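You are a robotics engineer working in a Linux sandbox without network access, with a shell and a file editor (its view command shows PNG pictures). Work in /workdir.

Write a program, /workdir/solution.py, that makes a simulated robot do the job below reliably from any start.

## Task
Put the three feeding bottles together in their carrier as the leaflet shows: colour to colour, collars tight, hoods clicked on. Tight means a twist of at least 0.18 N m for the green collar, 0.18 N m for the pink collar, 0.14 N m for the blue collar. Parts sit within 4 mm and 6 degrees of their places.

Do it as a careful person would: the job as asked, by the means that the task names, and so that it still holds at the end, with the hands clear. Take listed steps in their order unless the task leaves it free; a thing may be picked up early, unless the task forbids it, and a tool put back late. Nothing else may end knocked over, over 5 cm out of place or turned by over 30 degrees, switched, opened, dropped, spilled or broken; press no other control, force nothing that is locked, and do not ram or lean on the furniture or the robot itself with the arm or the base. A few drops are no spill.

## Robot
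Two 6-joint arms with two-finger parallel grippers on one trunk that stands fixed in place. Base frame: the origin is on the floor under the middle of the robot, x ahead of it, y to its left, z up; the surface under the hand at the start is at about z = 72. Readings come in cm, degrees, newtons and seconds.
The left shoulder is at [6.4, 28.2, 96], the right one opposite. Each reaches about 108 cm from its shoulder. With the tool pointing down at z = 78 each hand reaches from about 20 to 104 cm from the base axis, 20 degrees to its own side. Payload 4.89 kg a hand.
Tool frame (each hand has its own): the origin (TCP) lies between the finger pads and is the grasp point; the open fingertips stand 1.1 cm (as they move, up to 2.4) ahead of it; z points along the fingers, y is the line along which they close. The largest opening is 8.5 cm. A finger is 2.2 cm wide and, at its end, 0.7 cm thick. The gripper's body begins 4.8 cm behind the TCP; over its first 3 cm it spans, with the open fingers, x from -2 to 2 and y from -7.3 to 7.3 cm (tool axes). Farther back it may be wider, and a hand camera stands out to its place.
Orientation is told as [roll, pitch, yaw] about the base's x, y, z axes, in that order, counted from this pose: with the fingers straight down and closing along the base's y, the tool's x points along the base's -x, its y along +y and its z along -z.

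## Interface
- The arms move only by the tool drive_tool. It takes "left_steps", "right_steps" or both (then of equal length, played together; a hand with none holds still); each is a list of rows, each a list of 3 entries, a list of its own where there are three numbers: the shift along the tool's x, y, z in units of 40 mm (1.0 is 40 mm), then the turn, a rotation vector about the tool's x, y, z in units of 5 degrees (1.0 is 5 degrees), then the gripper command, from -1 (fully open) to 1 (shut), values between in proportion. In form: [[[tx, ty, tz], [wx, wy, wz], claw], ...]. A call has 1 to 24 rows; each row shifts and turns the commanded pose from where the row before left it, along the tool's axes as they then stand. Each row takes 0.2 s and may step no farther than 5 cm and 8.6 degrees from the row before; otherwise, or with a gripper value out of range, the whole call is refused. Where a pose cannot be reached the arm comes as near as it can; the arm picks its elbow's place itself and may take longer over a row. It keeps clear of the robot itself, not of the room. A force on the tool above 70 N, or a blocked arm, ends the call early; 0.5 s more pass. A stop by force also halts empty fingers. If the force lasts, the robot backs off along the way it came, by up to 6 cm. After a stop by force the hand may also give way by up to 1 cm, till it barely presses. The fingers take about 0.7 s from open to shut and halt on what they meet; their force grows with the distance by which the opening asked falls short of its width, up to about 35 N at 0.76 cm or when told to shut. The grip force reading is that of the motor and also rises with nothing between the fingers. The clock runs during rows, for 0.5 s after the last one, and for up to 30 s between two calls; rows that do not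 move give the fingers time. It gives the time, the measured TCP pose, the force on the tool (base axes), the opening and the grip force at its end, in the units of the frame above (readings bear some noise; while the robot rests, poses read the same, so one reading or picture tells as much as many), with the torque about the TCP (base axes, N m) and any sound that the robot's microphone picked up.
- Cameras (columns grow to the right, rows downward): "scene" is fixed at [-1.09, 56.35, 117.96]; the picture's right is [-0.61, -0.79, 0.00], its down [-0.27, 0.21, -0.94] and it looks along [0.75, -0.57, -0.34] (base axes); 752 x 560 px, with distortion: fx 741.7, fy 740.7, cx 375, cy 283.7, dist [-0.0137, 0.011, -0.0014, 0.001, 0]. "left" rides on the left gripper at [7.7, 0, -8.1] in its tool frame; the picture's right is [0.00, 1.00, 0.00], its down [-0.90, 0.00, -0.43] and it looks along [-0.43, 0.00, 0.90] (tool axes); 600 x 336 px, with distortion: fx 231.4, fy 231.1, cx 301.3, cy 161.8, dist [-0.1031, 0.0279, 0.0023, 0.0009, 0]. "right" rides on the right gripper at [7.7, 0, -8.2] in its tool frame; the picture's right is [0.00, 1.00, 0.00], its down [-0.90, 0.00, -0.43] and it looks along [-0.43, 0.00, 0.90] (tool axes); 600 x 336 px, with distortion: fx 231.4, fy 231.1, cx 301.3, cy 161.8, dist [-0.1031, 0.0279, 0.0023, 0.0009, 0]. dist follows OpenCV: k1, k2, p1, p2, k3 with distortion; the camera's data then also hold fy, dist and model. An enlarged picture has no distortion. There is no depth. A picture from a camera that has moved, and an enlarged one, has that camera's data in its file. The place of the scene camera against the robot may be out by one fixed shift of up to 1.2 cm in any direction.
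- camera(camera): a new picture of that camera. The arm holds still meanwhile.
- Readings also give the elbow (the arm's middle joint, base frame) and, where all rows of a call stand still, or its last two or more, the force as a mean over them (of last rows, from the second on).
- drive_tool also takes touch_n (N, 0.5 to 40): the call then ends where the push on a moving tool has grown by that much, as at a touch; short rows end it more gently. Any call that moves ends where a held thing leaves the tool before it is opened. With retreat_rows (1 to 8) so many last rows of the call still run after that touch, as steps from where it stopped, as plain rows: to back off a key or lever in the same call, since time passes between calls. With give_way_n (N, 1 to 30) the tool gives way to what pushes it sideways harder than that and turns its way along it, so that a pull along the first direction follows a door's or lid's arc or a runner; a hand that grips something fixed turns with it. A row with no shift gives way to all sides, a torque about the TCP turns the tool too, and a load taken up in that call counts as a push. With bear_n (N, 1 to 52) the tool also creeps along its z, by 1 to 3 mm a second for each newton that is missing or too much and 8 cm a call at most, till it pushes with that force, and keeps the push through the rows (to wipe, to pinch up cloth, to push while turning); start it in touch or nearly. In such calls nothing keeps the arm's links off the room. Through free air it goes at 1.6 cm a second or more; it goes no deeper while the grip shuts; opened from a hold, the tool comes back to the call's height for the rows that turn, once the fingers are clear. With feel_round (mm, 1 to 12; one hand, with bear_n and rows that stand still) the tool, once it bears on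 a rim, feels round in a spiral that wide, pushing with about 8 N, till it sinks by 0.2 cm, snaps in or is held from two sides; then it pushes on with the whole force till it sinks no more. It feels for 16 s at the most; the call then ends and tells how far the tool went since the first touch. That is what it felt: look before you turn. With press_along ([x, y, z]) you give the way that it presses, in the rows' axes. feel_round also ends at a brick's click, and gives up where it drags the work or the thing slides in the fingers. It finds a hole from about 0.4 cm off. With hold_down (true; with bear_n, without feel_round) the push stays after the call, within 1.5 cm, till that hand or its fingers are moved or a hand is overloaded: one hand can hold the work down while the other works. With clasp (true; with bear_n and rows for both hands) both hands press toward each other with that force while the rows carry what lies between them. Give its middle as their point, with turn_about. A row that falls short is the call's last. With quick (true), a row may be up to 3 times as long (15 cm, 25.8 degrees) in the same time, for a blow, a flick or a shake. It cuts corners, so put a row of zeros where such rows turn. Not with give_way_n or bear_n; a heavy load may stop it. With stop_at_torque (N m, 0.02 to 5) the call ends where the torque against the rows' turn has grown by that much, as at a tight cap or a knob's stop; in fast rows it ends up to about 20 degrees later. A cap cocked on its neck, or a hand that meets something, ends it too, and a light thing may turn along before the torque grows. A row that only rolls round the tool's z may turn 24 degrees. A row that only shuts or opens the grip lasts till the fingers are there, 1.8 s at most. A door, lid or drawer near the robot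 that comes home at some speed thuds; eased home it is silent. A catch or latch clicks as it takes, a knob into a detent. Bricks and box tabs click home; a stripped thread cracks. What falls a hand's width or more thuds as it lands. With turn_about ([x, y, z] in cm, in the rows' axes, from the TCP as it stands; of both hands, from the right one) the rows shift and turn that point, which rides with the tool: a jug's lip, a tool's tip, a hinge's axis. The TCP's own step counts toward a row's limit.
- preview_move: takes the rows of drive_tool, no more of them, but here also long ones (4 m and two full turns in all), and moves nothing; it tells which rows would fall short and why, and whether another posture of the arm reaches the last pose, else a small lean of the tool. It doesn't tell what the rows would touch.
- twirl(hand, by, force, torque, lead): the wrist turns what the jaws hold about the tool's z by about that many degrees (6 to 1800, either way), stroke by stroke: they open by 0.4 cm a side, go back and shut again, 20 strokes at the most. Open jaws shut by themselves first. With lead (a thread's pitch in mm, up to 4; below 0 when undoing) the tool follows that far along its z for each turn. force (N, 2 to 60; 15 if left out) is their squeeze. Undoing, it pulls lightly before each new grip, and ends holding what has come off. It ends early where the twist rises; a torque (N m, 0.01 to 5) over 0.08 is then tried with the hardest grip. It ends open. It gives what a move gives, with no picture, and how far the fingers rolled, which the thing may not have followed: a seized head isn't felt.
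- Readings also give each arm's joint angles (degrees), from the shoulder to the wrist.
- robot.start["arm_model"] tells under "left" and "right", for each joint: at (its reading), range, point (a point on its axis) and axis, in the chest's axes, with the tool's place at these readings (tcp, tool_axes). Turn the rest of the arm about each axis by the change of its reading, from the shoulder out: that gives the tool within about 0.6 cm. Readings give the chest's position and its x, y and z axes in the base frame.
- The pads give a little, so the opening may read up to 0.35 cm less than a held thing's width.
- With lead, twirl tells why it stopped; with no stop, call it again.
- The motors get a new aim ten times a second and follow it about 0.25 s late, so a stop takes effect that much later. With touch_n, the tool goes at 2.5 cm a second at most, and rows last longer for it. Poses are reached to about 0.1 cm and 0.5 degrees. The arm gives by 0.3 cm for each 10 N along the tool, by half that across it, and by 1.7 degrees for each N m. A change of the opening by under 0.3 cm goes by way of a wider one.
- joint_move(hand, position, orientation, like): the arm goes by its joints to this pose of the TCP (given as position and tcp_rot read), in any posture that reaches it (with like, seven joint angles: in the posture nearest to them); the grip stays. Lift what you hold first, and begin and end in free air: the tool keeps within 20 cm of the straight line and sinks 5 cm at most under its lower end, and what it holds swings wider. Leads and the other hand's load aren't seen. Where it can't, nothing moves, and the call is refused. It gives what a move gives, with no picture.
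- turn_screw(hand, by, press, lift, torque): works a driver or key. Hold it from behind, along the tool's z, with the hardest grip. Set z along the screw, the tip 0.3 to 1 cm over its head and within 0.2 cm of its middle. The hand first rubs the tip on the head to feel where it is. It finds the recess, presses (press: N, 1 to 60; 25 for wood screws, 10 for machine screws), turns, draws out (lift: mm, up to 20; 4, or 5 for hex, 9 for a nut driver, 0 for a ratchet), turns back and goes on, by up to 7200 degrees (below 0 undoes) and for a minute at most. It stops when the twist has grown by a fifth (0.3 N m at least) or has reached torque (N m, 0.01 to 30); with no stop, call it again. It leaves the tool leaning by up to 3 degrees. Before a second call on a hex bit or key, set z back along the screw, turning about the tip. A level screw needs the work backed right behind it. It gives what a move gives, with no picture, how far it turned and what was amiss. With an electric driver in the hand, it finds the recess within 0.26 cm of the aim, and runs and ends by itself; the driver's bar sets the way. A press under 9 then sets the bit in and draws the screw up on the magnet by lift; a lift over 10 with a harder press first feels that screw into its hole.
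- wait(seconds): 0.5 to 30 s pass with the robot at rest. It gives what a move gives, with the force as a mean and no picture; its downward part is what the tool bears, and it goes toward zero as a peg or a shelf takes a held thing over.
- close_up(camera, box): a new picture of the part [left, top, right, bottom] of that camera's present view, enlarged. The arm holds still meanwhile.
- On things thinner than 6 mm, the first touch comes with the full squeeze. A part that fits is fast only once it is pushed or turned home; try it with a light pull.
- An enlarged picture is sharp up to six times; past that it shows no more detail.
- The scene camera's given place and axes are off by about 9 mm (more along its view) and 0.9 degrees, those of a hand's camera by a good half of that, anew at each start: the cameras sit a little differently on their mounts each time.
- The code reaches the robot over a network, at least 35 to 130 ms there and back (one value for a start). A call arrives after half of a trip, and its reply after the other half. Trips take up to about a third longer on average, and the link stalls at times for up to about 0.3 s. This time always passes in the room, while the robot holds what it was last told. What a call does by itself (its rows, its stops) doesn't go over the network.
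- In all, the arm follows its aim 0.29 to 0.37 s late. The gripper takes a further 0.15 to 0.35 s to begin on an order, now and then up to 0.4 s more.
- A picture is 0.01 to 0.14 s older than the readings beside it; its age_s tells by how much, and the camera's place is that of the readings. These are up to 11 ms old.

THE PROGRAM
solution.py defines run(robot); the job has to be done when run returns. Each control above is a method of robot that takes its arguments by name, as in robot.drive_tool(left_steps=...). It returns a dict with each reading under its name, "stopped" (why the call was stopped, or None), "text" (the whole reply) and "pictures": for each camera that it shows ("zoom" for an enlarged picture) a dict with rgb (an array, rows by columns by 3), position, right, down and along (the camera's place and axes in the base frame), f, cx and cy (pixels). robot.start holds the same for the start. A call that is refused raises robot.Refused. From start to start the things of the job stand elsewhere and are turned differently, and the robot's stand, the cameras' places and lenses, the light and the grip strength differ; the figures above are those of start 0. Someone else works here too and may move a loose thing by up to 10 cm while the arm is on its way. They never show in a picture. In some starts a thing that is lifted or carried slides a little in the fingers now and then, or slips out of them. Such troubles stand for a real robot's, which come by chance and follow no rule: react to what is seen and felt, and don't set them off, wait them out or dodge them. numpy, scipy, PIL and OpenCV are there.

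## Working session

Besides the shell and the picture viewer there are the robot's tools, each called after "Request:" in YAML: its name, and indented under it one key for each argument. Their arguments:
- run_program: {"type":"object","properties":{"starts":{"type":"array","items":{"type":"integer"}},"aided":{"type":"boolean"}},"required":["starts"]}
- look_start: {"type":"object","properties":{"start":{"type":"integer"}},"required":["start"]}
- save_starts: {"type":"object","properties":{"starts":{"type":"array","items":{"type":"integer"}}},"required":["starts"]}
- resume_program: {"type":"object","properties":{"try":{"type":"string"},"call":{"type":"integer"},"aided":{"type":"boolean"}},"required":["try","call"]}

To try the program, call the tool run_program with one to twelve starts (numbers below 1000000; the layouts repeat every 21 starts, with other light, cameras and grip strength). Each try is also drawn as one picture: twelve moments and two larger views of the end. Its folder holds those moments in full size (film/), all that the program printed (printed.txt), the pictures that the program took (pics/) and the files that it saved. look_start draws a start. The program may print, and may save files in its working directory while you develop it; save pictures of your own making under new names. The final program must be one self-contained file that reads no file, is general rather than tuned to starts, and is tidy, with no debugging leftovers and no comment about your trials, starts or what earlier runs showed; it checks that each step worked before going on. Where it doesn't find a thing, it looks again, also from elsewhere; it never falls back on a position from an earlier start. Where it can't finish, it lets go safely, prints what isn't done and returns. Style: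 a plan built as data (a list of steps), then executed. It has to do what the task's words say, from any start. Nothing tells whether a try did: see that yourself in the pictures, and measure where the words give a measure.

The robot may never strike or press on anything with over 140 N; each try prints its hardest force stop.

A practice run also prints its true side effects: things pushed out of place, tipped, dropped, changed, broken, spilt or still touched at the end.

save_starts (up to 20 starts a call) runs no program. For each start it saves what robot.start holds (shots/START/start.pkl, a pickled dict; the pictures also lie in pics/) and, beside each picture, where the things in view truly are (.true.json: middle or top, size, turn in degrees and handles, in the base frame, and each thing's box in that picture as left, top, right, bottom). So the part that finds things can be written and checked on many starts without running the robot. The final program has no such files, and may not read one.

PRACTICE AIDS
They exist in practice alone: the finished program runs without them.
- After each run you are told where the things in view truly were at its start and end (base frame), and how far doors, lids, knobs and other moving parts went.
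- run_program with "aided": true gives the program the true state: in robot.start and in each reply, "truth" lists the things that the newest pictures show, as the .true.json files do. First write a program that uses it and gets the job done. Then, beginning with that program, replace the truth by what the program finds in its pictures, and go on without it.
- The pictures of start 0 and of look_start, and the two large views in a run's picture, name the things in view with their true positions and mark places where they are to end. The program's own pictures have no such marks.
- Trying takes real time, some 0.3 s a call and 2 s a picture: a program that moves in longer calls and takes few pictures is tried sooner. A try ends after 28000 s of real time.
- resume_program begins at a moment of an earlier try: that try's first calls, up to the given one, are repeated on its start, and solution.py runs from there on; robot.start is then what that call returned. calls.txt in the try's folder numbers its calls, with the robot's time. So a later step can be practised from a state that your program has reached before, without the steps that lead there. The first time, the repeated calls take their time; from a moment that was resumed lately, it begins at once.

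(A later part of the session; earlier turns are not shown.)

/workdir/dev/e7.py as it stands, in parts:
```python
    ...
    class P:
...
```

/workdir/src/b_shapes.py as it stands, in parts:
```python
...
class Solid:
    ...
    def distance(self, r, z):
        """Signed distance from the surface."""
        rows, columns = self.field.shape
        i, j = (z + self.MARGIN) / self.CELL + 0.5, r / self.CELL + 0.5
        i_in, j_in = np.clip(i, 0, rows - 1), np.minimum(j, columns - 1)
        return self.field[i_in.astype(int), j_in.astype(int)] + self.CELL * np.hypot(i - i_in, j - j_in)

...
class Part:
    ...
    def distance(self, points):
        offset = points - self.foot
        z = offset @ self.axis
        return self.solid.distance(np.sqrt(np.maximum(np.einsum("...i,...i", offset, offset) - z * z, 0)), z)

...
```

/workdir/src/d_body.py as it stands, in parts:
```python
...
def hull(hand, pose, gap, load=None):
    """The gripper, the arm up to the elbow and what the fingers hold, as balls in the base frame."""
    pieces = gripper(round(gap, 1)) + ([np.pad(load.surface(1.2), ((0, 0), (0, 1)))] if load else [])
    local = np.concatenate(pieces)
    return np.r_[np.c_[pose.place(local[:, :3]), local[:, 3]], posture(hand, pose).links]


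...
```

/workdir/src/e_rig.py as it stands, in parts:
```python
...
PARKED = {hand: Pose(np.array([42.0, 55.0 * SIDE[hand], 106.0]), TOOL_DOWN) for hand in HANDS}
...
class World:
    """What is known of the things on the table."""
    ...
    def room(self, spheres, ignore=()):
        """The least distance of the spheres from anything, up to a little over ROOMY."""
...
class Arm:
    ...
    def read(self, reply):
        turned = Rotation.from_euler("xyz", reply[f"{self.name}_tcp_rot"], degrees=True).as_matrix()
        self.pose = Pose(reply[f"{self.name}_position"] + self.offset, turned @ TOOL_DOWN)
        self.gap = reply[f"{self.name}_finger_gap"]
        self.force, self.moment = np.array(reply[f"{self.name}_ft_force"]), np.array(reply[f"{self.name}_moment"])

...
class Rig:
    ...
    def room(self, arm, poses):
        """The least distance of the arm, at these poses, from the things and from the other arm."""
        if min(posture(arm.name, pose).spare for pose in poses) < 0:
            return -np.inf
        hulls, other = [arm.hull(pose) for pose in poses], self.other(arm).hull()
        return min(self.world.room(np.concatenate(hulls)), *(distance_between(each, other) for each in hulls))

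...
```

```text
chest axes: [[1.0, -0.0001, -0.0001], [0.0001, 1.0, 0.0], [0.0001, 0.0, 1.0]]
S4 the left hand has no free way .51
right_grasp_force: 0.1
right_joint angles: [7.3, 7.1, 0.0, 91.6, 98.7, 90.0, 7.3]
right_elbow: [11.06, -40.58, 138.5]
right joints allow a turn about the tool's z of: [160.0, -180.0]
chest position: [-0.01, 0.01, 96.0]
chest axes: [[1.0, -0.0001, -0.0001], [0.0001, 1.0, 0.0], [0.0001, 0.0, 1.0]]
S1 the left hand has no free way .51
right_grasp_force: 0.1
right_joint angles: [7.3, 7.1, 0.0, 91.6, 98.7, 90.0, 7.3]
right_elbow: [11.06, -40.58, 138.5]
right joints allow a turn about the tool's z of: [160.0, -180.0]
chest position: [-0.01, 0.01, 96.0]
chest axes: [[1.0, -0.0001, -0.0001], [0.0001, 1.0, 0.0], [0.0001, 0.0, 1.0]]
C1 the left hand has no free way .51
right_grasp_force: 0.1
right_joint angles: [7.3, 7.1, 0.0, 91.6, 98.7, 90.0, 7.3]
right_elbow: [11.06, -40.58, 138.5]
right joints allow a turn about the tool's z of: [160.0, -180.0]
chest position: [-0.01, 0.01, 96.0]
chest axes: [[1.0, -0.0001, -0.0001], [0.0001, 1.0, 0.0], [0.0001, 0.0, 1.0]]
C3 the right camera has no place to look from .51
right_grasp_force: 0.1
right_joint angles: [7.3, 7.1, 0.0, 91.6, 98.7, 90.0, 7.3]
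right_elbow: [11.06, -40.58, 138.5]
right joints allow a turn about the tool's z of: [160.0, -180.0]
chest position: [-0.01, 0.01, 96.0]
chest axes: [[1.0, -0.0001, -0.0001], [0.0001, 1.0, 0.0], [0.0001, 0.0, 1.0]]
C4 the left hand has no free way .51
right_grasp_force: 0.1
right_joint angles: [7.3, 7.1, 0.0, 91.6, 98.7, 90.0, 7.3]
right_elbow: [11.06, -40.58, 138.5]
right joints allow a turn about the tool's z of: [160.0, -180.0]
chest position: [-0.01, 0.01, 96.0]
chest axes: [[1.0, -0.0001, -0.0001], [0.0001, 1.0, 0.0], [0.0001, 0.0, 1.0]]
C2 the left hand has no free way .51
right_grasp_force: 0.1
right_joint angles: [7.3, 7.1, 0.0, 91.6, 98.7, 90.0, 7.3]
right_elbow: [11.06, -40.58, 138.5]
right joints allow a turn about the tool's z of: [160.0, -180.0]
chest position: [-0.01, 0.01, 96.0]
chest axes: [[1.0, -0.0001, -0.0001], [0.0001, 1.0, 0.0], [0.0001, 0.0, 1.0]]

start 3: the program crashed; ended at 4 s after 4 calls; force stops 0; side effects: none; picture: runs/010_start3/film.png
truly, at the start (base frame, cm): green feeding bottle middle [62.3, 19.8, 78.6], turned 98.0 degrees; vent tube middle [57.3, 27.4, 76.3], turned -164.0 degrees; teat middle [30.9, -20.4, 74.0], turned 62.0 degrees; pink feeding bottle middle [38.2, -4.2, 78.6], turned 167.0 degrees; vent tube middle [31.2, -3.0, 76.3], turned -170.0 degrees; teat middle [64.7, -19.0, 74.7], turned 172.0 degrees; blue feeding bottle middle [43.9, 28.9, 77.6], turned 175.0 degrees; vent tube middle [35.7, 27.5, 76.3], turned -24.0 degrees; teat middle [31.6, 5.6, 74.5], turned 147.0 degrees; green collar middle [39.4, -13.4, 74.0], turned -82.0 degrees; green hood middle [42.5, -53.0, 75.0], turned 94.0 degrees; pink collar middle [32.4, -45.1, 73.7], turned -121.0 degrees; pink hood middle [53.6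, -53.6, 74.5], turned 129.0 degrees; blue collar middle [40.5, -24.2, 74.0], turned 135.0 degrees; blue hood middle [57.1, -32.0, 75.5], turned 98.0 degrees; bottle leaflet middle [78.5, -21.2, 85.3], turned -90.0 degrees
truly, at the end (base frame, cm): green feeding bottle middle [62.3, 19.8, 78.6], turned 98.0 degrees; vent tube middle [57.3, 27.4, 76.3], turned -164.0 degrees; teat middle [30.9, -20.4, 74.0], turned 62.0 degrees; pink feeding bottle middle [38.2, -4.2, 78.6], turned 167.0 degrees; vent tube middle [31.2, -3.0, 76.3], turned -170.0 degrees; teat middle [64.7, -19.0, 74.7], turned 172.0 degrees; blue feeding bottle middle [43.9, 28.9, 77.6], turned 175.0 degrees; vent tube middle [35.7, 27.5, 76.3], turned -24.0 degrees; teat middle [31.6, 5.6, 74.5], turned 147.0 degrees; green collar middle [39.4, -13.4, 74.0], turned -82.0 degrees; green hood middle [42.5, -53.0, 75.0], turned 94.0 degrees; pink collar middle [32.4, -45.1, 73.7], turned -121.0 degrees; pink hood middle [53.6, -53.6, 74.5], turned 129.0 degrees; blue collar middle [40.5, -24.2, 74.0], turned 135.0 degrees; blue hood middle [57.1, -32.0, 75.5], turned 98.0 degrees; bottle leaflet middle [78.5, -21.2, 85.3], turned -90.0 degrees
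Traceback (most recent call last):
  File "solution.py", line 791, in run
    c=np.array([t for t in T.values() if 'carrier' in t['name']][0]['centre'])+[0.63,0,0]; c[2]=73.6
               ~~~~~~~~~~~~~~~~~~~~~~~~~~~~~~~~~~~~~~~~~~~~~~~~~^^^
IndexError: list index out of range

start 4: the program ran to its end; ended at 3 s after 4 calls; force stops 0; side effects: none; picture: runs/010_start4/film.png
truly, at the start (base frame, cm): green feeding bottle middle [59.6, 31.0, 78.6], turned 87.0 degrees; vent tube middle [60.3, 22.7, 74.2], turned -153.0 degrees; teat middle [69.7, 32.8, 74.7], turned 157.0 degrees; pink feeding bottle middle [54.3, 42.8, 77.6], turned -54.0 degrees; vent tube middle [37.7, 24.2, 76.3], turned -153.0 degrees; teat middle [47.7, 21.6, 75.0], turned 98.0 degrees; blue feeding bottle middle [47.2, 15.1, 78.6], turned -95.0 degrees; vent tube middle [36.5, 37.0, 76.3], turned 170.0 degrees; teat middle [47.2, 3.3, 75.0], turned -115.0 degrees; green collar middle [67.2, -31.2, 74.0], turned 129.0 degrees; green hood middle [53.4, -33.2, 75.5], turned -35.0 degrees; pink collar middle [42.9, -31.4, 74.0], turned -166.0 degrees; pink hood middle [53.9, -16.3, 75.5], turned 168.0 degrees; blue collar middle [40.9, -20.1, 74.0], turned -30.0 degrees; blue hood middle [62.8, -16.9, 75.5], turned -129.0 degrees; bottle carrier middle [58.9, 2.0, 74.9], turned -90.0 degrees
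truly, at the end (base frame, cm): green feeding bottle middle [59.6, 31.0, 78.6], turned 87.0 degrees; vent tube middle [60.3, 22.7, 74.2], turned -153.0 degrees; teat middle [69.7, 32.8, 74.7], turned 157.0 degrees; pink feeding bottle middle [54.3, 42.8, 77.6], turned -54.0 degrees; vent tube middle [37.7, 24.2, 76.3], turned -153.0 degrees; teat middle [47.7, 21.6, 75.0], turned 98.0 degrees; blue feeding bottle middle [47.2, 15.1, 78.6], turned -95.0 degrees; vent tube middle [36.5, 37.0, 76.3], turned 170.0 degrees; teat middle [47.2, 3.3, 75.0], turned -115.0 degrees; green collar middle [67.2, -31.2, 74.0], turned 129.0 degrees; green hood middle [53.4, -33.2, 75.5], turned -35.0 degrees; pink collar middle [42.9, -31.4, 74.0], turned -166.0 degrees; pink hood middle [53.9, -16.3, 75.5], turned 168.0 degrees; blue collar middle [40.9, -20.1, 74.0], turned -30.0 degrees; blue hood middle [62.8, -16.9, 75.5], turned -129.0 degrees; bottle carrier middle [58.9, 2.0, 74.9], turned -90.0 degrees
low a turn about the tool's z of: [160.0, -180.0]
chest position: [-0.0, 0.01, 96.0]
chest axes: [[1.0, 0.0, 0.0], [0.0, 1.0, 0.0], [0.0, 0.0, 1.0]]
S3 the left hand has no free way _finger_gap: 8.51
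right_grasp_force: 0.1
right_joint angles: [7.3, 7.3, 0.0, 91.5, 98.8, 90.0, 7.3]
right_elbow: [11.33, -40.47, 138.22]
right joints allow a turn about the tool's z of: [160.0, -180.0]
chest position: [-0.0, 0.01, 96.0]
chest axes: [[1.0, 0.0, 0.0], [0.0, 1.0, 0.0], [0.0, 0.0, 1.0]]
S4 the left hand has no free way _finger_gap: 8.51
right_grasp_force: 0.1
right_joint angles: [7.3, 7.3, 0.0, 91.5, 98.8, 90.0, 7.3]
right_elbow: [11.33, -40.47, 138.22]
right joints allow a turn about the tool's z of: [160.0, -180.0]
chest position: [-0.0, 0.01, 96.0]
chest axes: [[1.0, 0.0, 0.0], [0.0, 1.0, 0.0], [0.0, 0.0, 1.0]]
S1 the left hand has no free way _finger_gap: 8.51
right_grasp_force: 0.1
right_joint angles: [7.3, 7.3, 0.0, 91.5, 98.8, 90.0, 7.3]
right_elbow: [11.33, -40.47, 138.22]
right joints allow a turn about the tool's z of: [160.0, -180.0]
chest position: [-0.0, 0.01, 96.0]
chest axes: [[1.0, 0.0, 0.0], [0.0, 1.0, 0.0], [0.0, 0.0, 1.0]]
C1 the left hand has no free way _finger_gap: 8.51
right_grasp_force: 0.1
right_joint angles: [7.3, 7.3, 0.0, 91.5, 98.8, 90.0, 7.3]
right_elbow: [11.33, -40.47, 138.22]
right joints allow a turn about the tool's z of: [160.0, -180.0]
chest position: [-0.0, 0.01, 96.0]
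chest axes: [[1.0, 0.0, 0.0], [0.0, 1.0, 0.0], [0.0, 0.0, 1.0]]
C3 the right camera has no place to look from _finger_gap: 8.51
right_grasp_force: 0.1
right_joint angles: [7.3, 7.3, 0.0, 91.5, 98.8, 90.0, 7.3]
right_elbow: [11.33, -40.47, 138.22]
right joints allow a turn about the tool's z of: [160.0, -180.0]
chest position: [-0.0, 0.01, 96.0]
chest axes: [[1.0, 0.0, 0.0], [0.0, 1.0, 0.0], [0.0, 0.0, 1.0]]
C4 the left hand has no free way _finger_gap: 8.51
right_grasp_force: 0.1
right_joint angles: [7.3, 7.3, 0.0, 91.5, 98.8, 90.0, 7.3]
right_elbow: [11.33, -40.47, 138.22]
right joints allow a turn about the tool's z of: [160.0, -180.0]
chest position: [-0.0, 0.01, 96.0]
chest axes: [[1.0, 0.0, 0.0], [0.0, 1.0, 0.0], [0.0, 0.0, 1.0]]
C2 the left hand has no free way _finger_gap: 8.51
right_grasp_force: 0.1
right_joint angles: [7.3, 7.3, 0.0, 91.5, 98.8, 90.0, 7.3]
right_elbow: [11.33, -40.47, 138.22]
right joints allow a turn about the tool's z of: [160.0, -180.0]
chest position: [-0.0, 0.01, 96.0]
chest axes: [[1.0, 0.0, 0.0], [0.0, 1.0, 0.0], [0.0, 0.0, 1.0]]

start 5: the program ran to its end; ended at 5 s after 4 calls; force stops 0; side effects: none; picture: runs/010_start5/film.png
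truly, at the start (base frame, cm): green feeding bottle middle [70.3, 19.8, 78.6], turned -75.0 degrees; vent tube middle [44.4, 5.9, 73.6], turned -135.0 degrees; teat middle [54.2, 30.7, 74.5], turned -125.0 degrees; pink feeding bottle middle [63.2, 36.5, 74.6], turned -180.0 degrees; vent tube middle [40.5, 19.1, 76.3], turned 175.0 degrees; teat middle [66.2, 10.4, 75.0], turned 33.0 degrees; blue feeding bottle middle [53.8, 10.8, 78.6], turned 174.0 degrees; vent tube middle [58.0, 19.8, 74.2], turned -112.0 degrees; teat middle [51.4, -25.8, 75.0], turned -178.0 degrees; green collar middle [63.2, -37.4, 74.0], turned 151.0 degrees; green hood middle [41.3, -19.3, 75.0], turned -76.0 degrees; pink collar middle [51.2, -46.1, 73.7], turned -127.0 degrees; pink hood middle [46.6, -36.1, 75.5], turned -25.0 degrees; blue collar middle [55.3, -37.0, 74.0], turned -175.0 degrees; blue hood middle [75.3, -35.8, 75.1], turned 158.0 degrees; grey draining board middle [58.5, -8.0, 74.7], turned -90.0 degrees
truly, at the end (base frame, cm): green feeding bottle middle [70.3, 19.8, 78.6], turned -75.0 degrees; vent tube middle [44.4, 5.9, 73.6], turned -135.0 degrees; teat middle [54.2, 30.7, 74.5], turned -125.0 degrees; pink feeding bottle middle [63.2, 36.5, 74.6], turned -180.0 degrees; vent tube middle [40.5, 19.1, 76.3], turned 175.0 degrees; teat middle [66.2, 10.4, 75.0], turned 33.0 degrees; blue feeding bottle middle [53.8, 10.8, 78.6], turned 174.0 degrees; vent tube middle [58.0, 19.8, 74.2], turned -112.0 degrees; teat middle [51.4, -25.8, 75.0], turned -178.0 degrees; green collar middle [63.2, -37.4, 74.0], turned 151.0 degrees; green hood middle [41.3, -19.3, 75.0], turned -76.0 degrees; pink collar middle [51.2, -46.1, 73.7], turned -127.0 degrees;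 pink hood middle [46.6, -36.1, 75.5], turned -25.0 degrees; blue collar middle [55.3, -37.0, 74.0], turned -175.0 degrees; blue hood middle [75.3, -35.8, 75.1], turned 158.0 degrees; bottle carrier middle [63.9, -8.0, 74.9], turned -90.0 degrees
ight joints allow a turn about the tool's z of: [160.0, -180.0]
chest position: [-0.0, 0.0, 96.0]
chest axes: [[1.0, 0.0, 0.0], [0.0, 1.0, 0.0], [0.0, 0.0, 1.0]]
S3 the left hand has no free way ht_finger_gap: 8.48
right_grasp_force: 0.1
right_joint angles: [7.2, 7.0, 0.0, 91.8, 98.8, 90.2, 7.3]
right_elbow: [10.64, -40.56, 138.3]
right joints allow a turn about the tool's z of: [160.0, -180.0]
chest position: [-0.0, 0.0, 96.0]
chest axes: [[1.0, 0.0, 0.0], [0.0, 1.0, 0.0], [0.0, 0.0, 1.0]]
S4 the left hand has no free way ht_finger_gap: 8.48
right_grasp_force: 0.1
right_joint angles: [7.2, 7.0, 0.0, 91.8, 98.8, 90.2, 7.3]
right_elbow: [10.64, -40.56, 138.3]
right joints allow a turn about the tool's z of: [160.0, -180.0]
chest position: [-0.0, 0.0, 96.0]
chest axes: [[1.0, 0.0, 0.0], [0.0, 1.0, 0.0], [0.0, 0.0, 1.0]]
S1 the left hand has no free way ht_finger_gap: 8.48
right_grasp_force: 0.1
right_joint angles: [7.2, 7.0, 0.0, 91.8, 98.8, 90.2, 7.3]
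right_elbow: [10.64, -40.56, 138.3]
right joints allow a turn about the tool's z of: [160.0, -180.0]
chest position: [-0.0, 0.0, 96.0]
chest axes: [[1.0, 0.0, 0.0], [0.0, 1.0, 0.0], [0.0, 0.0, 1.0]]
C1 the left hand has no free way ht_finger_gap: 8.48
right_grasp_force: 0.1
right_joint angles: [7.2, 7.0, 0.0, 91.8, 98.8, 90.2, 7.3]
right_elbow: [10.64, -40.56, 138.3]
right joints allow a turn about the tool's z of: [160.0, -180.0]
chest position: [-0.0, 0.0, 96.0]
chest axes: [[1.0, 0.0, 0.0], [0.0, 1.0, 0.0], [0.0, 0.0, 1.0]]
C3 the left hand has no free way ht_finger_gap: 8.48
right_grasp_force: 0.1
right_joint angles: [7.2, 7.0, 0.0, 91.8, 98.8, 90.2, 7.3]
right_elbow: [10.64, -40.56, 138.3]
right joints allow a turn about the tool's z of: [160.0, -180.0]
chest position: [-0.0, 0.0, 96.0]
chest axes: [[1.0, 0.0, 0.0], [0.0, 1.0, 0.0], [0.0, 0.0, 1.0]]
C4 the left hand has no free way ht_finger_gap: 8.48
right_grasp_force: 0.1
right_joint angles: [7.2, 7.0, 0.0, 91.8, 98.8, 90.2, 7.3]
right_elbow: [10.64, -40.56, 138.3]
right joints allow a turn about the tool's z of: [160.0, -180.0]
chest position: [-0.0, 0.0, 96.0]
chest axes: [[1.0, 0.0, 0.0], [0.0, 1.0, 0.0], [0.0, 0.0, 1.0]]
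C2 the left hand has no free way ht_finger_gap: 8.48
right_grasp_force: 0.1
right_joint angles: [7.2, 7.0, 0.0, 91.8, 98.8, 90.2, 7.3]
right_elbow: [10.64, -40.56, 138.3]
right joints allow a turn about the tool's z of: [160.0, -180.0]
chest position: [-0.0, 0.0, 96.0]
chest axes: [[1.0, 0.0, 0.0], [0.0, 1.0, 0.0], [0.0, 0.0, 1.0]]

start 6: the program ran to its end; ended at 5 s after 4 calls; force stops 0; side effects: none; picture: runs/010_start6/film.png
truly, at the start (base frame, cm): green feeding bottle middle [51.3, 22.0, 78.6], turned -173.0 degrees; vent tube middle [37.4, 15.6, 76.3], turned 2.0 degrees; teat middle [52.5, 31.9, 74.0], turned 81.0 degrees; pink feeding bottle middle [77.9, 24.4, 74.6], turned -85.0 degrees; vent tube middle [36.7, -12.2, 76.3], turned 14.0 degrees; teat middle [36.5, -18.9, 74.5], turned 164.0 degrees; blue feeding bottle middle [48.2, 1.6, 78.6], turned -100.0 degrees; vent tube middle [36.3, 2.1, 76.3], turned 83.0 degrees; teat middle [36.2, -25.3, 74.0], turned 103.0 degrees; green collar middle [42.8, -34.5, 74.0], turned -4.0 degrees; green hood middle [62.5, -42.9, 75.5], turned -135.0 degrees; pink collar middle [66.3, -31.5, 74.0], turned 115.0 degrees; pink hood middle [45.0, -7.5, 75.5], turned -177.0 degrees; blue collar middle [45.2, -43.0, 74.0], turned 91.0 degrees; blue hood middle [57.5, -27.9, 75.5], turned 54.0 degrees; bottle carrier middle [58.9, -8.0, 74.9], turned -90.0 degrees
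truly, at the end (base frame, cm): green feeding bottle middle [51.3, 22.0, 78.6], turned -173.0 degrees; vent tube middle [37.4, 15.6, 76.3], turned 2.0 degrees; teat middle [52.5, 31.9, 74.0], turned 81.0 degrees; pink feeding bottle middle [77.9, 24.4, 74.6], turned -85.0 degrees; vent tube middle [36.7, -12.2, 76.3], turned 14.0 degrees; teat middle [36.5, -18.9, 74.5], turned 164.0 degrees; blue feeding bottle middle [48.2, 1.6, 78.6], turned -100.0 degrees; vent tube middle [36.3, 2.1, 76.3], turned 83.0 degrees; teat middle [36.2, -25.3, 74.0], turned 103.0 degrees; green collar middle [42.8, -34.5, 74.0], turned -4.0 degrees; green hood middle [62.5, -42.9, 75.5], turned -135.0 degrees; pink collar middle [66.3, -31.5, 74.0], turned 115.0 degrees; pink hood middle [45.0, -7.5, 75.5], turned -177.0 degrees; blue collar middle [45.2, -43.0, 74.0], turned 91.0 degrees; blue hood middle [57.5, -27.9, 75.5], turned 54.0 degrees; bottle carrier middle [58.9, -8.0, 74.9], turned -90.0 degrees
ight joints allow a turn about the tool's z of: [160.0, -180.0]
chest position: [0.0, -0.0, 96.0]
chest axes: [[1.0, 0.0, 0.0], [0.0, 1.0, 0.0], [0.0, 0.0, 1.0]]
S3 the left hand has no free way ht_finger_gap: 8.51
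right_grasp_force: 0.1
right_joint angles: [7.1, 7.2, 0.0, 91.7, 98.8, 90.0, 7.1]
right_elbow: [11.44, -40.8, 138.45]
right joints allow a turn about the tool's z of: [160.0, -180.0]
chest position: [0.0, -0.0, 96.0]
chest axes: [[1.0, 0.0, 0.0], [0.0, 1.0, 0.0], [0.0, 0.0, 1.0]]
S4 the left hand has no free way ht_finger_gap: 8.51
right_grasp_force: 0.1
right_joint angles: [7.1, 7.2, 0.0, 91.7, 98.8, 90.0, 7.1]
right_elbow: [11.44, -40.8, 138.45]
right joints allow a turn about the tool's z of: [160.0, -180.0]
chest position: [0.0, -0.0, 96.0]
chest axes: [[1.0, 0.0, 0.0], [0.0, 1.0, 0.0], [0.0, 0.0, 1.0]]
S1 the left hand has no free way ht_finger_gap: 8.51
right_grasp_force: 0.1
right_joint angles: [7.1, 7.2, 0.0, 91.7, 98.8, 90.0, 7.1]
right_elbow: [11.44, -40.8, 138.45]
right joints allow a turn about the tool's z of: [160.0, -180.0]
chest position: [0.0, -0.0, 96.0]
chest axes: [[1.0, 0.0, 0.0], [0.0, 1.0, 0.0], [0.0, 0.0, 1.0]]
C1 the left hand has no free way ht_finger_gap: 8.51
right_grasp_force: 0.1
right_joint angles: [7.1, 7.2, 0.0, 91.7, 98.8, 90.0, 7.1]
right_elbow: [11.44, -40.8, 138.45]
right joints allow a turn about the tool's z of: [160.0, -180.0]
chest position: [0.0, -0.0, 96.0]
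chest axes: [[1.0, 0.0, 0.0], [0.0, 1.0, 0.0], [0.0, 0.0, 1.0]]
C3 the left hand has no free way ht_finger_gap: 8.51
right_grasp_force: 0.1
right_joint angles: [7.1, 7.2, 0.0, 91.7, 98.8, 90.0, 7.1]
right_elbow: [11.44, -40.8, 138.45]
right joints allow a turn about the tool's z of: [160.0, -180.0]
chest position: [0.0, -0.0, 96.0]
chest axes: [[1.0, 0.0, 0.0], [0.0, 1.0, 0.0], [0.0, 0.0, 1.0]]
C4 the left hand has no free way ht_finger_gap: 8.51
right_grasp_force: 0.1
right_joint angles: [7.1, 7.2, 0.0, 91.7, 98.8, 90.0, 7.1]
right_elbow: [11.44, -40.8, 138.45]
right joints allow a turn about the tool's z of: [160.0, -180.0]
chest position: [0.0, -0.0, 96.0]
chest axes: [[1.0, 0.0, 0.0], [0.0, 1.0, 0.0], [0.0, 0.0, 1.0]]
C2 the left hand has no free way ht_finger_gap: 8.51
right_grasp_force: 0.1
right_joint angles: [7.1, 7.2, 0.0, 91.7, 98.8, 90.0, 7.1]
right_elbow: [11.44, -40.8, 138.45]
right joints allow a turn about the tool's z of: [160.0, -180.0]
chest position: [0.0, -0.0, 96.0]
chest axes: [[1.0, 0.0, 0.0], [0.0, 1.0, 0.0], [0.0, 0.0, 1.0]]

start 7: the program ran to its end; ended at 3 s after 4 calls; force stops 0; side effects: none; picture: runs/010_start7/film.png
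truly, at the start (base frame, cm): green feeding bottle middle [73.3, 19.6, 78.6], turned -14.0 degrees; vent tube middle [60.6, 23.8, 74.2], turned 74.0 degrees; teat middle [52.9, -1.0, 75.0], turned 28.0 degrees; pink feeding bottle middle [66.6, 38.2, 74.6], turned 14.0 degrees; vent tube middle [49.0, 11.7, 74.2], turned -74.0 degrees; teat middle [41.4, 1.7, 74.0], turned -91.0 degrees; blue feeding bottle middle [61.1, 33.3, 77.6], turned -28.0 degrees; vent tube middle [50.9, 21.5, 74.2], turned 135.0 degrees; teat middle [41.3, -40.3, 74.0], turned 156.0 degrees; green collar middle [49.9, -9.5, 74.0], turned -47.0 degrees; green hood middle [53.8, -22.3, 75.5], turned -116.0 degrees; pink collar middle [41.4, -29.5, 73.5], turned 141.0 degrees; pink hood middle [55.3, -32.4, 75.5], turned -88.0 degrees; blue collar middle [45.6, -20.9, 74.0], turned -59.0 degrees; blue hood middle [53.8, -39.7, 75.5], turned 159.0 degrees; bottle carrier middle [63.9, -8.0, 74.9], turned -90.0 degrees
truly, at the end (base frame, cm): green feeding bottle middle [73.3, 19.6, 78.6], turned -14.0 degrees; vent tube middle [60.6, 23.8, 74.2], turned 74.0 degrees; teat middle [52.9, -1.0, 75.0], turned 28.0 degrees; pink feeding bottle middle [66.6, 38.2, 74.6], turned 14.0 degrees; vent tube middle [49.0, 11.7, 74.2], turned -74.0 degrees; teat middle [41.4, 1.7, 74.0], turned -91.0 degrees; blue feeding bottle middle [61.1, 33.3, 77.6], turned -28.0 degrees; vent tube middle [50.9, 21.5, 74.2], turned 135.0 degrees; teat middle [41.3, -40.3, 74.0], turned 156.0 degrees; green collar middle [49.9, -9.5, 74.0], turned -47.0 degrees; green hood middle [53.8, -22.3, 75.5], turned -116.0 degrees; pink collar middle [41.4, -29.5, 73.5], turned 141.0 degrees; pink hood middle [55.3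, -32.4, 75.5], turned -88.0 degrees; blue collar middle [45.6, -20.9, 74.0], turned -59.0 degrees; blue hood middle [53.8, -39.7, 75.5], turned 159.0 degrees; bottle carrier middle [63.9, -8.0, 74.9], turned -90.0 degrees
n about the tool's z of: [160.0, -180.0]
chest position: [-0.01, 0.0, 96.01]
chest axes: [[1.0, -0.0001, -0.0001], [0.0001, 1.0, -0.0001], [0.0001, 0.0001, 1.0]]
S3 the left hand has no free way t_grasp_force: 0.0
right_joint angles: [7.0, 7.0, 0.0, 91.6, 98.7, 90.0, 7.0]
right_elbow: [11.31, -40.67, 137.95]
right joints allow a turn about the tool's z of: [160.0, -180.0]
chest position: [-0.01, 0.0, 96.01]
chest axes: [[1.0, -0.0001, -0.0001], [0.0001, 1.0, -0.0001], [0.0001, 0.0001, 1.0]]
S4 the left hand has no free way t_grasp_force: 0.0
right_joint angles: [7.0, 7.0, 0.0, 91.6, 98.7, 90.0, 7.0]
right_elbow: [11.31, -40.67, 137.95]
right joints allow a turn about the tool's z of: [160.0, -180.0]
chest position: [-0.01, 0.0, 96.01]
chest axes: [[1.0, -0.0001, -0.0001], [0.0001, 1.0, -0.0001], [0.0001, 0.0001, 1.0]]
S1 the left hand has no free way t_grasp_force: 0.0
right_joint angles: [7.0, 7.0, 0.0, 91.6, 98.7, 90.0, 7.0]
right_elbow: [11.31, -40.67, 137.95]
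right joints allow a turn about the tool's z of: [160.0, -180.0]
chest position: [-0.01, 0.0, 96.01]
chest axes: [[1.0, -0.0001, -0.0001], [0.0001, 1.0, -0.0001], [0.0001, 0.0001, 1.0]]
C1 the left hand has no free way t_grasp_force: 0.0
right_joint angles: [7.0, 7.0, 0.0, 91.6, 98.7, 90.0, 7.0]
right_elbow: [11.31, -40.67, 137.95]
right joints allow a turn about the tool's z of: [160.0, -180.0]
chest position: [-0.01, 0.0, 96.01]
chest axes: [[1.0, -0.0001, -0.0001], [0.0001, 1.0, -0.0001], [0.0001, 0.0001, 1.0]]
C3 the left hand has no free way t_grasp_force: 0.0
right_joint angles: [7.0, 7.0, 0.0, 91.6, 98.7, 90.0, 7.0]
right_elbow: [11.31, -40.67, 137.95]
right joints allow a turn about the tool's z of: [160.0, -180.0]
chest position: [-0.01, 0.0, 96.01]
chest axes: [[1.0, -0.0001, -0.0001], [0.0001, 1.0, -0.0001], [0.0001, 0.0001, 1.0]]
C4 the left hand has no free way t_grasp_force: 0.0
right_joint angles: [7.0, 7.0, 0.0, 91.6, 98.7, 90.0, 7.0]
right_elbow: [11.31, -40.67, 137.95]
right joints allow a turn about the tool's z of: [160.0, -180.0]
chest position: [-0.01, 0.0, 96.01]
chest axes: [[1.0, -0.0001, -0.0001], [0.0001, 1.0, -0.0001], [0.0001, 0.0001, 1.0]]
C2 the left hand has no free way t_grasp_force: 0.0
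right_joint angles: [7.0, 7.0, 0.0, 91.6, 98.7, 90.0, 7.0]
right_elbow: [11.31, -40.67, 137.95]
right joints allow a turn about the tool's z of: [160.0, -180.0]
chest position: [-0.01, 0.0, 96.01]
chest axes: [[1.0, -0.0001, -0.0001], [0.0001, 1.0, -0.0001], [0.0001, 0.0001, 1.0]]

start 8: the program ran to its end; ended at 4 s after 4 calls; force stops 0; side effects: none; picture: runs/010_start8/film.png
truly, at the start (base frame, cm): green feeding bottle middle [61.4, 11.8, 78.6], turned 124.0 degrees; vent tube middle [76.3, 17.3, 73.6], turned 87.0 degrees; teat middle [49.4, -21.4, 75.0], turned 118.0 degrees; pink feeding bottle middle [61.3, 32.4, 77.6], turned -122.0 degrees; vent tube middle [45.4, 12.7, 76.3], turned 23.0 degrees; teat middle [72.3, 9.2, 75.0], turned -64.0 degrees; blue feeding bottle middle [68.3, 24.1, 78.6], turned 93.0 degrees; vent tube middle [46.0, 23.7, 76.3], turned -74.0 degrees; teat middle [46.8, -7.6, 74.5], turned -107.0 degrees; green collar middle [49.4, -32.3, 74.0], turned -124.0 degrees; green hood middle [74.0, -29.8, 75.5], turned 48.0 degrees; pink collar middle [59.4, -39.0, 74.0], turned -35.0 degrees; pink hood middle [63.6, -26.5, 75.5], turned -100.0 degrees; blue collar middle [55.9, -9.8, 74.0], turned -145.0 degrees; blue hood middle [66.2, -48.0, 74.5], turned -166.0 degrees; bottle carrier middle [68.9, -8.0, 74.9], turned -90.0 degrees
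truly, at the end (base frame, cm): green feeding bottle middle [61.4, 11.8, 78.6], turned 124.0 degrees; vent tube middle [76.3, 17.3, 73.6], turned 87.0 degrees; teat middle [49.4, -21.4, 75.0], turned 118.0 degrees; pink feeding bottle middle [61.3, 32.4, 77.6], turned -122.0 degrees; vent tube middle [45.4, 12.7, 76.3], turned 23.0 degrees; teat middle [72.3, 9.2, 75.0], turned -64.0 degrees; blue feeding bottle middle [68.3, 24.1, 78.6], turned 93.0 degrees; vent tube middle [46.0, 23.7, 76.3], turned -74.0 degrees; teat middle [46.8, -7.6, 74.5], turned -107.0 degrees; green collar middle [49.4, -32.3, 74.0], turned -124.0 degrees; green hood middle [74.0, -29.8, 75.5], turned 48.0 degrees; pink collar middle [59.4, -39.0, 74.0], turned -35.0 degrees; pink hood middle [63.6, -26.5, 75.5], turned -100.0 degrees; blue collar middle [55.9, -9.8, 74.0], turned -145.0 degrees; blue hood middle [66.2, -48.0, 74.5], turned -166.0 degrees; bottle carrier middle [68.9, -8.0, 74.9], turned -90.0 degrees
t joints allow a turn about the tool's z of: [160.0, -180.0]
chest position: [0.02, -0.01, 95.98]
chest axes: [[1.0, 0.0, 0.0], [0.0, 1.0, 0.0], [0.0, 0.0, 1.0]]
S3 the left hand has no free way finger_gap: 8.53
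right_grasp_force: 0.0
right_joint angles: [7.2, 7.6, 0.0, 91.0, 98.4, 90.0, 7.3]
right_elbow: [11.38, -40.7, 138.35]
right joints allow a turn about the tool's z of: [160.0, -180.0]
chest position: [0.02, -0.01, 95.98]
chest axes: [[1.0, 0.0, 0.0], [0.0, 1.0, 0.0], [0.0, 0.0, 1.0]]
S4 the left hand has no free way finger_gap: 8.53
right_grasp_force: 0.0
right_joint angles: [7.2, 7.6, 0.0, 91.0, 98.4, 90.0, 7.3]
right_elbow: [11.38, -40.7, 138.35]
right joints allow a turn about the tool's z of: [160.0, -180.0]
chest position: [0.02, -0.01, 95.98]
chest axes: [[1.0, 0.0, 0.0], [0.0, 1.0, 0.0], [0.0, 0.0, 1.0]]
S1 the left hand has no free way finger_gap: 8.53
right_grasp_force: 0.0
right_joint angles: [7.2, 7.6, 0.0, 91.0, 98.4, 90.0, 7.3]
right_elbow: [11.38, -40.7, 138.35]
right joints allow a turn about the tool's z of: [160.0, -180.0]
chest position: [0.02, -0.01, 95.98]
chest axes: [[1.0, 0.0, 0.0], [0.0, 1.0, 0.0], [0.0, 0.0, 1.0]]
C1 the left hand has no free way finger_gap: 8.53
right_grasp_force: 0.0
right_joint angles: [7.2, 7.6, 0.0, 91.0, 98.4, 90.0, 7.3]
right_elbow: [11.38, -40.7, 138.35]
right joints allow a turn about the tool's z of: [160.0, -180.0]
chest position: [0.02, -0.01, 95.98]
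chest axes: [[1.0, 0.0, 0.0], [0.0, 1.0, 0.0], [0.0, 0.0, 1.0]]
C3 the left hand has no free way finger_gap: 8.53
right_grasp_force: 0.0
right_joint angles: [7.2, 7.6, 0.0, 91.0, 98.4, 90.0, 7.3]
right_elbow: [11.38, -40.7, 138.35]
right joints allow a turn about the tool's z of: [160.0, -180.0]
chest position: [0.02, -0.01, 95.98]
chest axes: [[1.0, 0.0, 0.0], [0.0, 1.0, 0.0], [0.0, 0.0, 1.0]]
C4 the left hand has no free way finger_gap: 8.53
right_grasp_force: 0.0
right_joint angles: [7.2, 7.6, 0.0, 91.0, 98.4, 90.0, 7.3]
right_elbow: [11.38, -40.7, 138.35]
right joints allow a turn about the tool's z of: [160.0, -180.0]
chest position: [0.02, -0.01, 95.98]
chest axes: [[1.0, 0.0, 0.0], [0.0, 1.0, 0.0], [0.0, 0.0, 1.0]]
C2 the left hand has no free way finger_gap: 8.53
right_grasp_force: 0.0
right_joint angles: [7.2, 7.6, 0.0, 91.0, 98.4, 90.0, 7.3]
right_elbow: [11.38, -40.7, 138.35]
right joints allow a turn about the tool's z of: [160.0, -180.0]
chest position: [0.02, -0.01, 95.98]
chest axes: [[1.0, 0.0, 0.0], [0.0, 1.0, 0.0], [0.0, 0.0, 1.0]]

start 9: the program ran to its end; ended at 4 s after 4 calls; force stops 0; side effects: none; picture: runs/010_start9/film.png
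truly, at the start (base frame, cm): green feeding bottle middle [49.1, 27.4, 77.6], turned -129.0 degrees; vent tube middle [35.5, -2.3, 76.3], turned 130.0 degrees; teat middle [49.8, 18.4, 75.0], turned -178.0 degrees; pink feeding bottle middle [76.8, 13.1, 74.6], turned 91.0 degrees; vent tube middle [56.5, 27.6, 76.3], turned -95.0 degrees; teat middle [36.6, -40.1, 74.0], turned -101.0 degrees; blue feeding bottle middle [60.4, 6.3, 78.6], turned 17.0 degrees; vent tube middle [68.3, -6.6, 73.7], turned -149.0 degrees; teat middle [36.0, -17.6, 74.0], turned -134.0 degrees; green collar middle [52.8, -38.5, 74.0], turned -114.0 degrees; green hood middle [36.2, -49.3, 75.0], turned -12.0 degrees; pink collar middle [49.2, -47.9, 74.0], turned 79.0 degrees; pink hood middle [45.1, -7.2, 75.5], turned -27.0 degrees; blue collar middle [44.5, -15.9, 74.0], turned 0.0 degrees; blue hood middle [66.8, -47.7, 75.5], turned 140.0 degrees; bottle leaflet middle [82.1, -16.5, 85.3], turned -90.0 degrees
truly, at the end (base frame, cm): green feeding bottle middle [49.1, 27.4, 77.6], turned -129.0 degrees; vent tube middle [35.5, -2.3, 76.3], turned 130.0 degrees; teat middle [49.8, 18.4, 75.0], turned -178.0 degrees; pink feeding bottle middle [76.8, 13.1, 74.6], turned 91.0 degrees; vent tube middle [56.5, 27.6, 76.3], turned -95.0 degrees; teat middle [36.6, -40.1, 74.0], turned -101.0 degrees; blue feeding bottle middle [60.4, 6.3, 78.6], turned 17.0 degrees; vent tube middle [68.3, -6.6, 73.7], turned -149.0 degrees; teat middle [36.0, -17.6, 74.0], turned -134.0 degrees; green collar middle [52.8, -38.5, 74.0], turned -114.0 degrees; green hood middle [36.2, -49.3, 75.0], turned -12.0 degrees; pink collar middle [49.2, -47.9, 74.0], turned 79.0 degrees; pink hood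 middle [45.1, -7.2, 75.5], turned -27.0 degrees; blue collar middle [44.5, -15.9, 74.0], turned 0.0 degrees; blue hood middle [66.8, -47.7, 75.5], turned 140.0 degrees; bottle carrier middle [58.9, -13.0, 74.9], turned -90.0 degrees
 joints allow a turn about the tool's z of: [160.0, -180.0]
chest position: [-0.01, -0.01, 95.99]
chest axes: [[1.0, 0.0, 0.0], [0.0, 1.0, 0.0], [0.0, 0.0, 1.0]]
S3 the left hand has no free way inger_gap: 8.53
right_grasp_force: 0.0
right_joint angles: [7.2, 7.0, 0.0, 91.5, 98.3, 90.0, 7.1]
right_elbow: [10.8, -40.91, 138.34]
right joints allow a turn about the tool's z of: [160.0, -180.0]
chest position: [-0.01, -0.01, 95.99]
chest axes: [[1.0, 0.0, 0.0], [0.0, 1.0, 0.0], [0.0, 0.0, 1.0]]
S4 the left hand has no free way inger_gap: 8.53
right_grasp_force: 0.0
right_joint angles: [7.2, 7.0, 0.0, 91.5, 98.3, 90.0, 7.1]
right_elbow: [10.8, -40.91, 138.34]
right joints allow a turn about the tool's z of: [160.0, -180.0]
chest position: [-0.01, -0.01, 95.99]
chest axes: [[1.0, 0.0, 0.0], [0.0, 1.0, 0.0], [0.0, 0.0, 1.0]]
S1 the left hand has no free way inger_gap: 8.53
right_grasp_force: 0.0
right_joint angles: [7.2, 7.0, 0.0, 91.5, 98.3, 90.0, 7.1]
right_elbow: [10.8, -40.91, 138.34]
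right joints allow a turn about the tool's z of: [160.0, -180.0]
chest position: [-0.01, -0.01, 95.99]
chest axes: [[1.0, 0.0, 0.0], [0.0, 1.0, 0.0], [0.0, 0.0, 1.0]]
C1 the left hand has no free way inger_gap: 8.53
right_grasp_force: 0.0
right_joint angles: [7.2, 7.0, 0.0, 91.5, 98.3, 90.0, 7.1]
right_elbow: [10.8, -40.91, 138.34]
right joints allow a turn about the tool's z of: [160.0, -180.0]
chest position: [-0.01, -0.01, 95.99]
chest axes: [[1.0, 0.0, 0.0], [0.0, 1.0, 0.0], [0.0, 0.0, 1.0]]
C3 the left hand has no free way inger_gap: 8.53
right_grasp_force: 0.0
right_joint angles: [7.2, 7.0, 0.0, 91.5, 98.3, 90.0, 7.1]
right_elbow: [10.8, -40.91, 138.34]
right joints allow a turn about the tool's z of: [160.0, -180.0]
chest position: [-0.01, -0.01, 95.99]
chest axes: [[1.0, 0.0, 0.0], [0.0, 1.0, 0.0], [0.0, 0.0, 1.0]]
C4 the left hand has no free way inger_gap: 8.53
right_grasp_force: 0.0
right_joint angles: [7.2, 7.0, 0.0, 91.5, 98.3, 90.0, 7.1]
right_elbow: [10.8, -40.91, 138.34]
right joints allow a turn about the tool's z of: [160.0, -180.0]
chest position: [-0.01, -0.01, 95.99]
chest axes: [[1.0, 0.0, 0.0], [0.0, 1.0, 0.0], [0.0, 0.0, 1.0]]
C2 the left hand has no free way inger_gap: 8.53
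right_grasp_force: 0.0
right_joint angles: [7.2, 7.0, 0.0, 91.5, 98.3, 90.0, 7.1]
right_elbow: [10.8, -40.91, 138.34]
right joints allow a turn about the tool's z of: [160.0, -180.0]
chest position: [-0.01, -0.01, 95.99]
chest axes: [[1.0, 0.0, 0.0], [0.0, 1.0, 0.0], [0.0, 0.0, 1.0]]
```

```bash
cd /workdir
cat > dev/mock.py <<'E'
import pickle,json,glob,numpy as np
from scipy.spatial.transform import Rotation as Rot
R0=np.diag([-1.,1,-1])
def all_truth(s):
    T={}
    for f in glob.glob(f'/workdir/shots/{s}/pics/*.true.json'):
        for t in json.load(open(f))['things']: T[(t['name'],tuple(t['centre']))]=t
    return list(T.values())
class Mock:
    def __init__(s,n):
        s.start=pickle.load(open(f'/workdir/shots/{n}/start.pkl','rb')); s.start['truth']=all_truth(n); s.r=dict(s.start); s.calls=0; s.t=0
        s.P={h:(np.array(s.r[h+'_position']),Rot.from_euler('xyz',s.r[h+'_tcp_rot'],degrees=True).as_matrix()@R0) for h in('left','right')}
    def drive_tool(s,**k):
        s.calls+=1
        for h in('left','right'):
            rows=k.get(h+'_steps') or []
            assert len(rows)<=24
            for sh,tw,g in rows:
                assert np.linalg.norm(sh)*4<=5 and (np.linalg.norm(tw)*5<=8.6 or (abs(tw[2])*5<=24 and np.hypot(*tw[:2])<1e-6)) and -1<=g<=1
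                p,R=s.P[h]; s.P[h]=(p+R@sh*4,R@Rot.from_rotvec(np.array(tw)*5,degrees=True).as_matrix()); s.r[h+'_finger_gap']=(1-g)*4.25; s.t+=0.2
            s.r[h+'_position']=s.P[h][0].tolist(); s.r[h+'_tcp_rot']=Rot.from_matrix(s.P[h][1]@R0).as_euler('xyz',degrees=True).tolist()
        s.t+=.6; s.r['time']=s.t; return dict(s.r)
    def camera(s,camera): return dict(pictures=s.start['pictures'])
    def close_up(s,camera,box):
        assert 0<=box[0]<box[2]<=600 and 0<=box[1]<box[3]<=336,box
        return dict(pictures={'zoom':s.start['pictures'][camera]})
E
cat > dev/t3.py <<'E'
exec(open('/workdir/dev/vis.py').read()); exec(open('/workdir/dev/mock.py').read())
w=World(); h=hull('left',PARKED['left'],8.5); print(w.room(h), h[np.argmin(w.fixed[0].distance(h[:,:3])-h[:,3])])
E
python dev/t3.py
```

```text
-1.109710144266077 [ -3.782  33.69  136.516   4.8  ]
```

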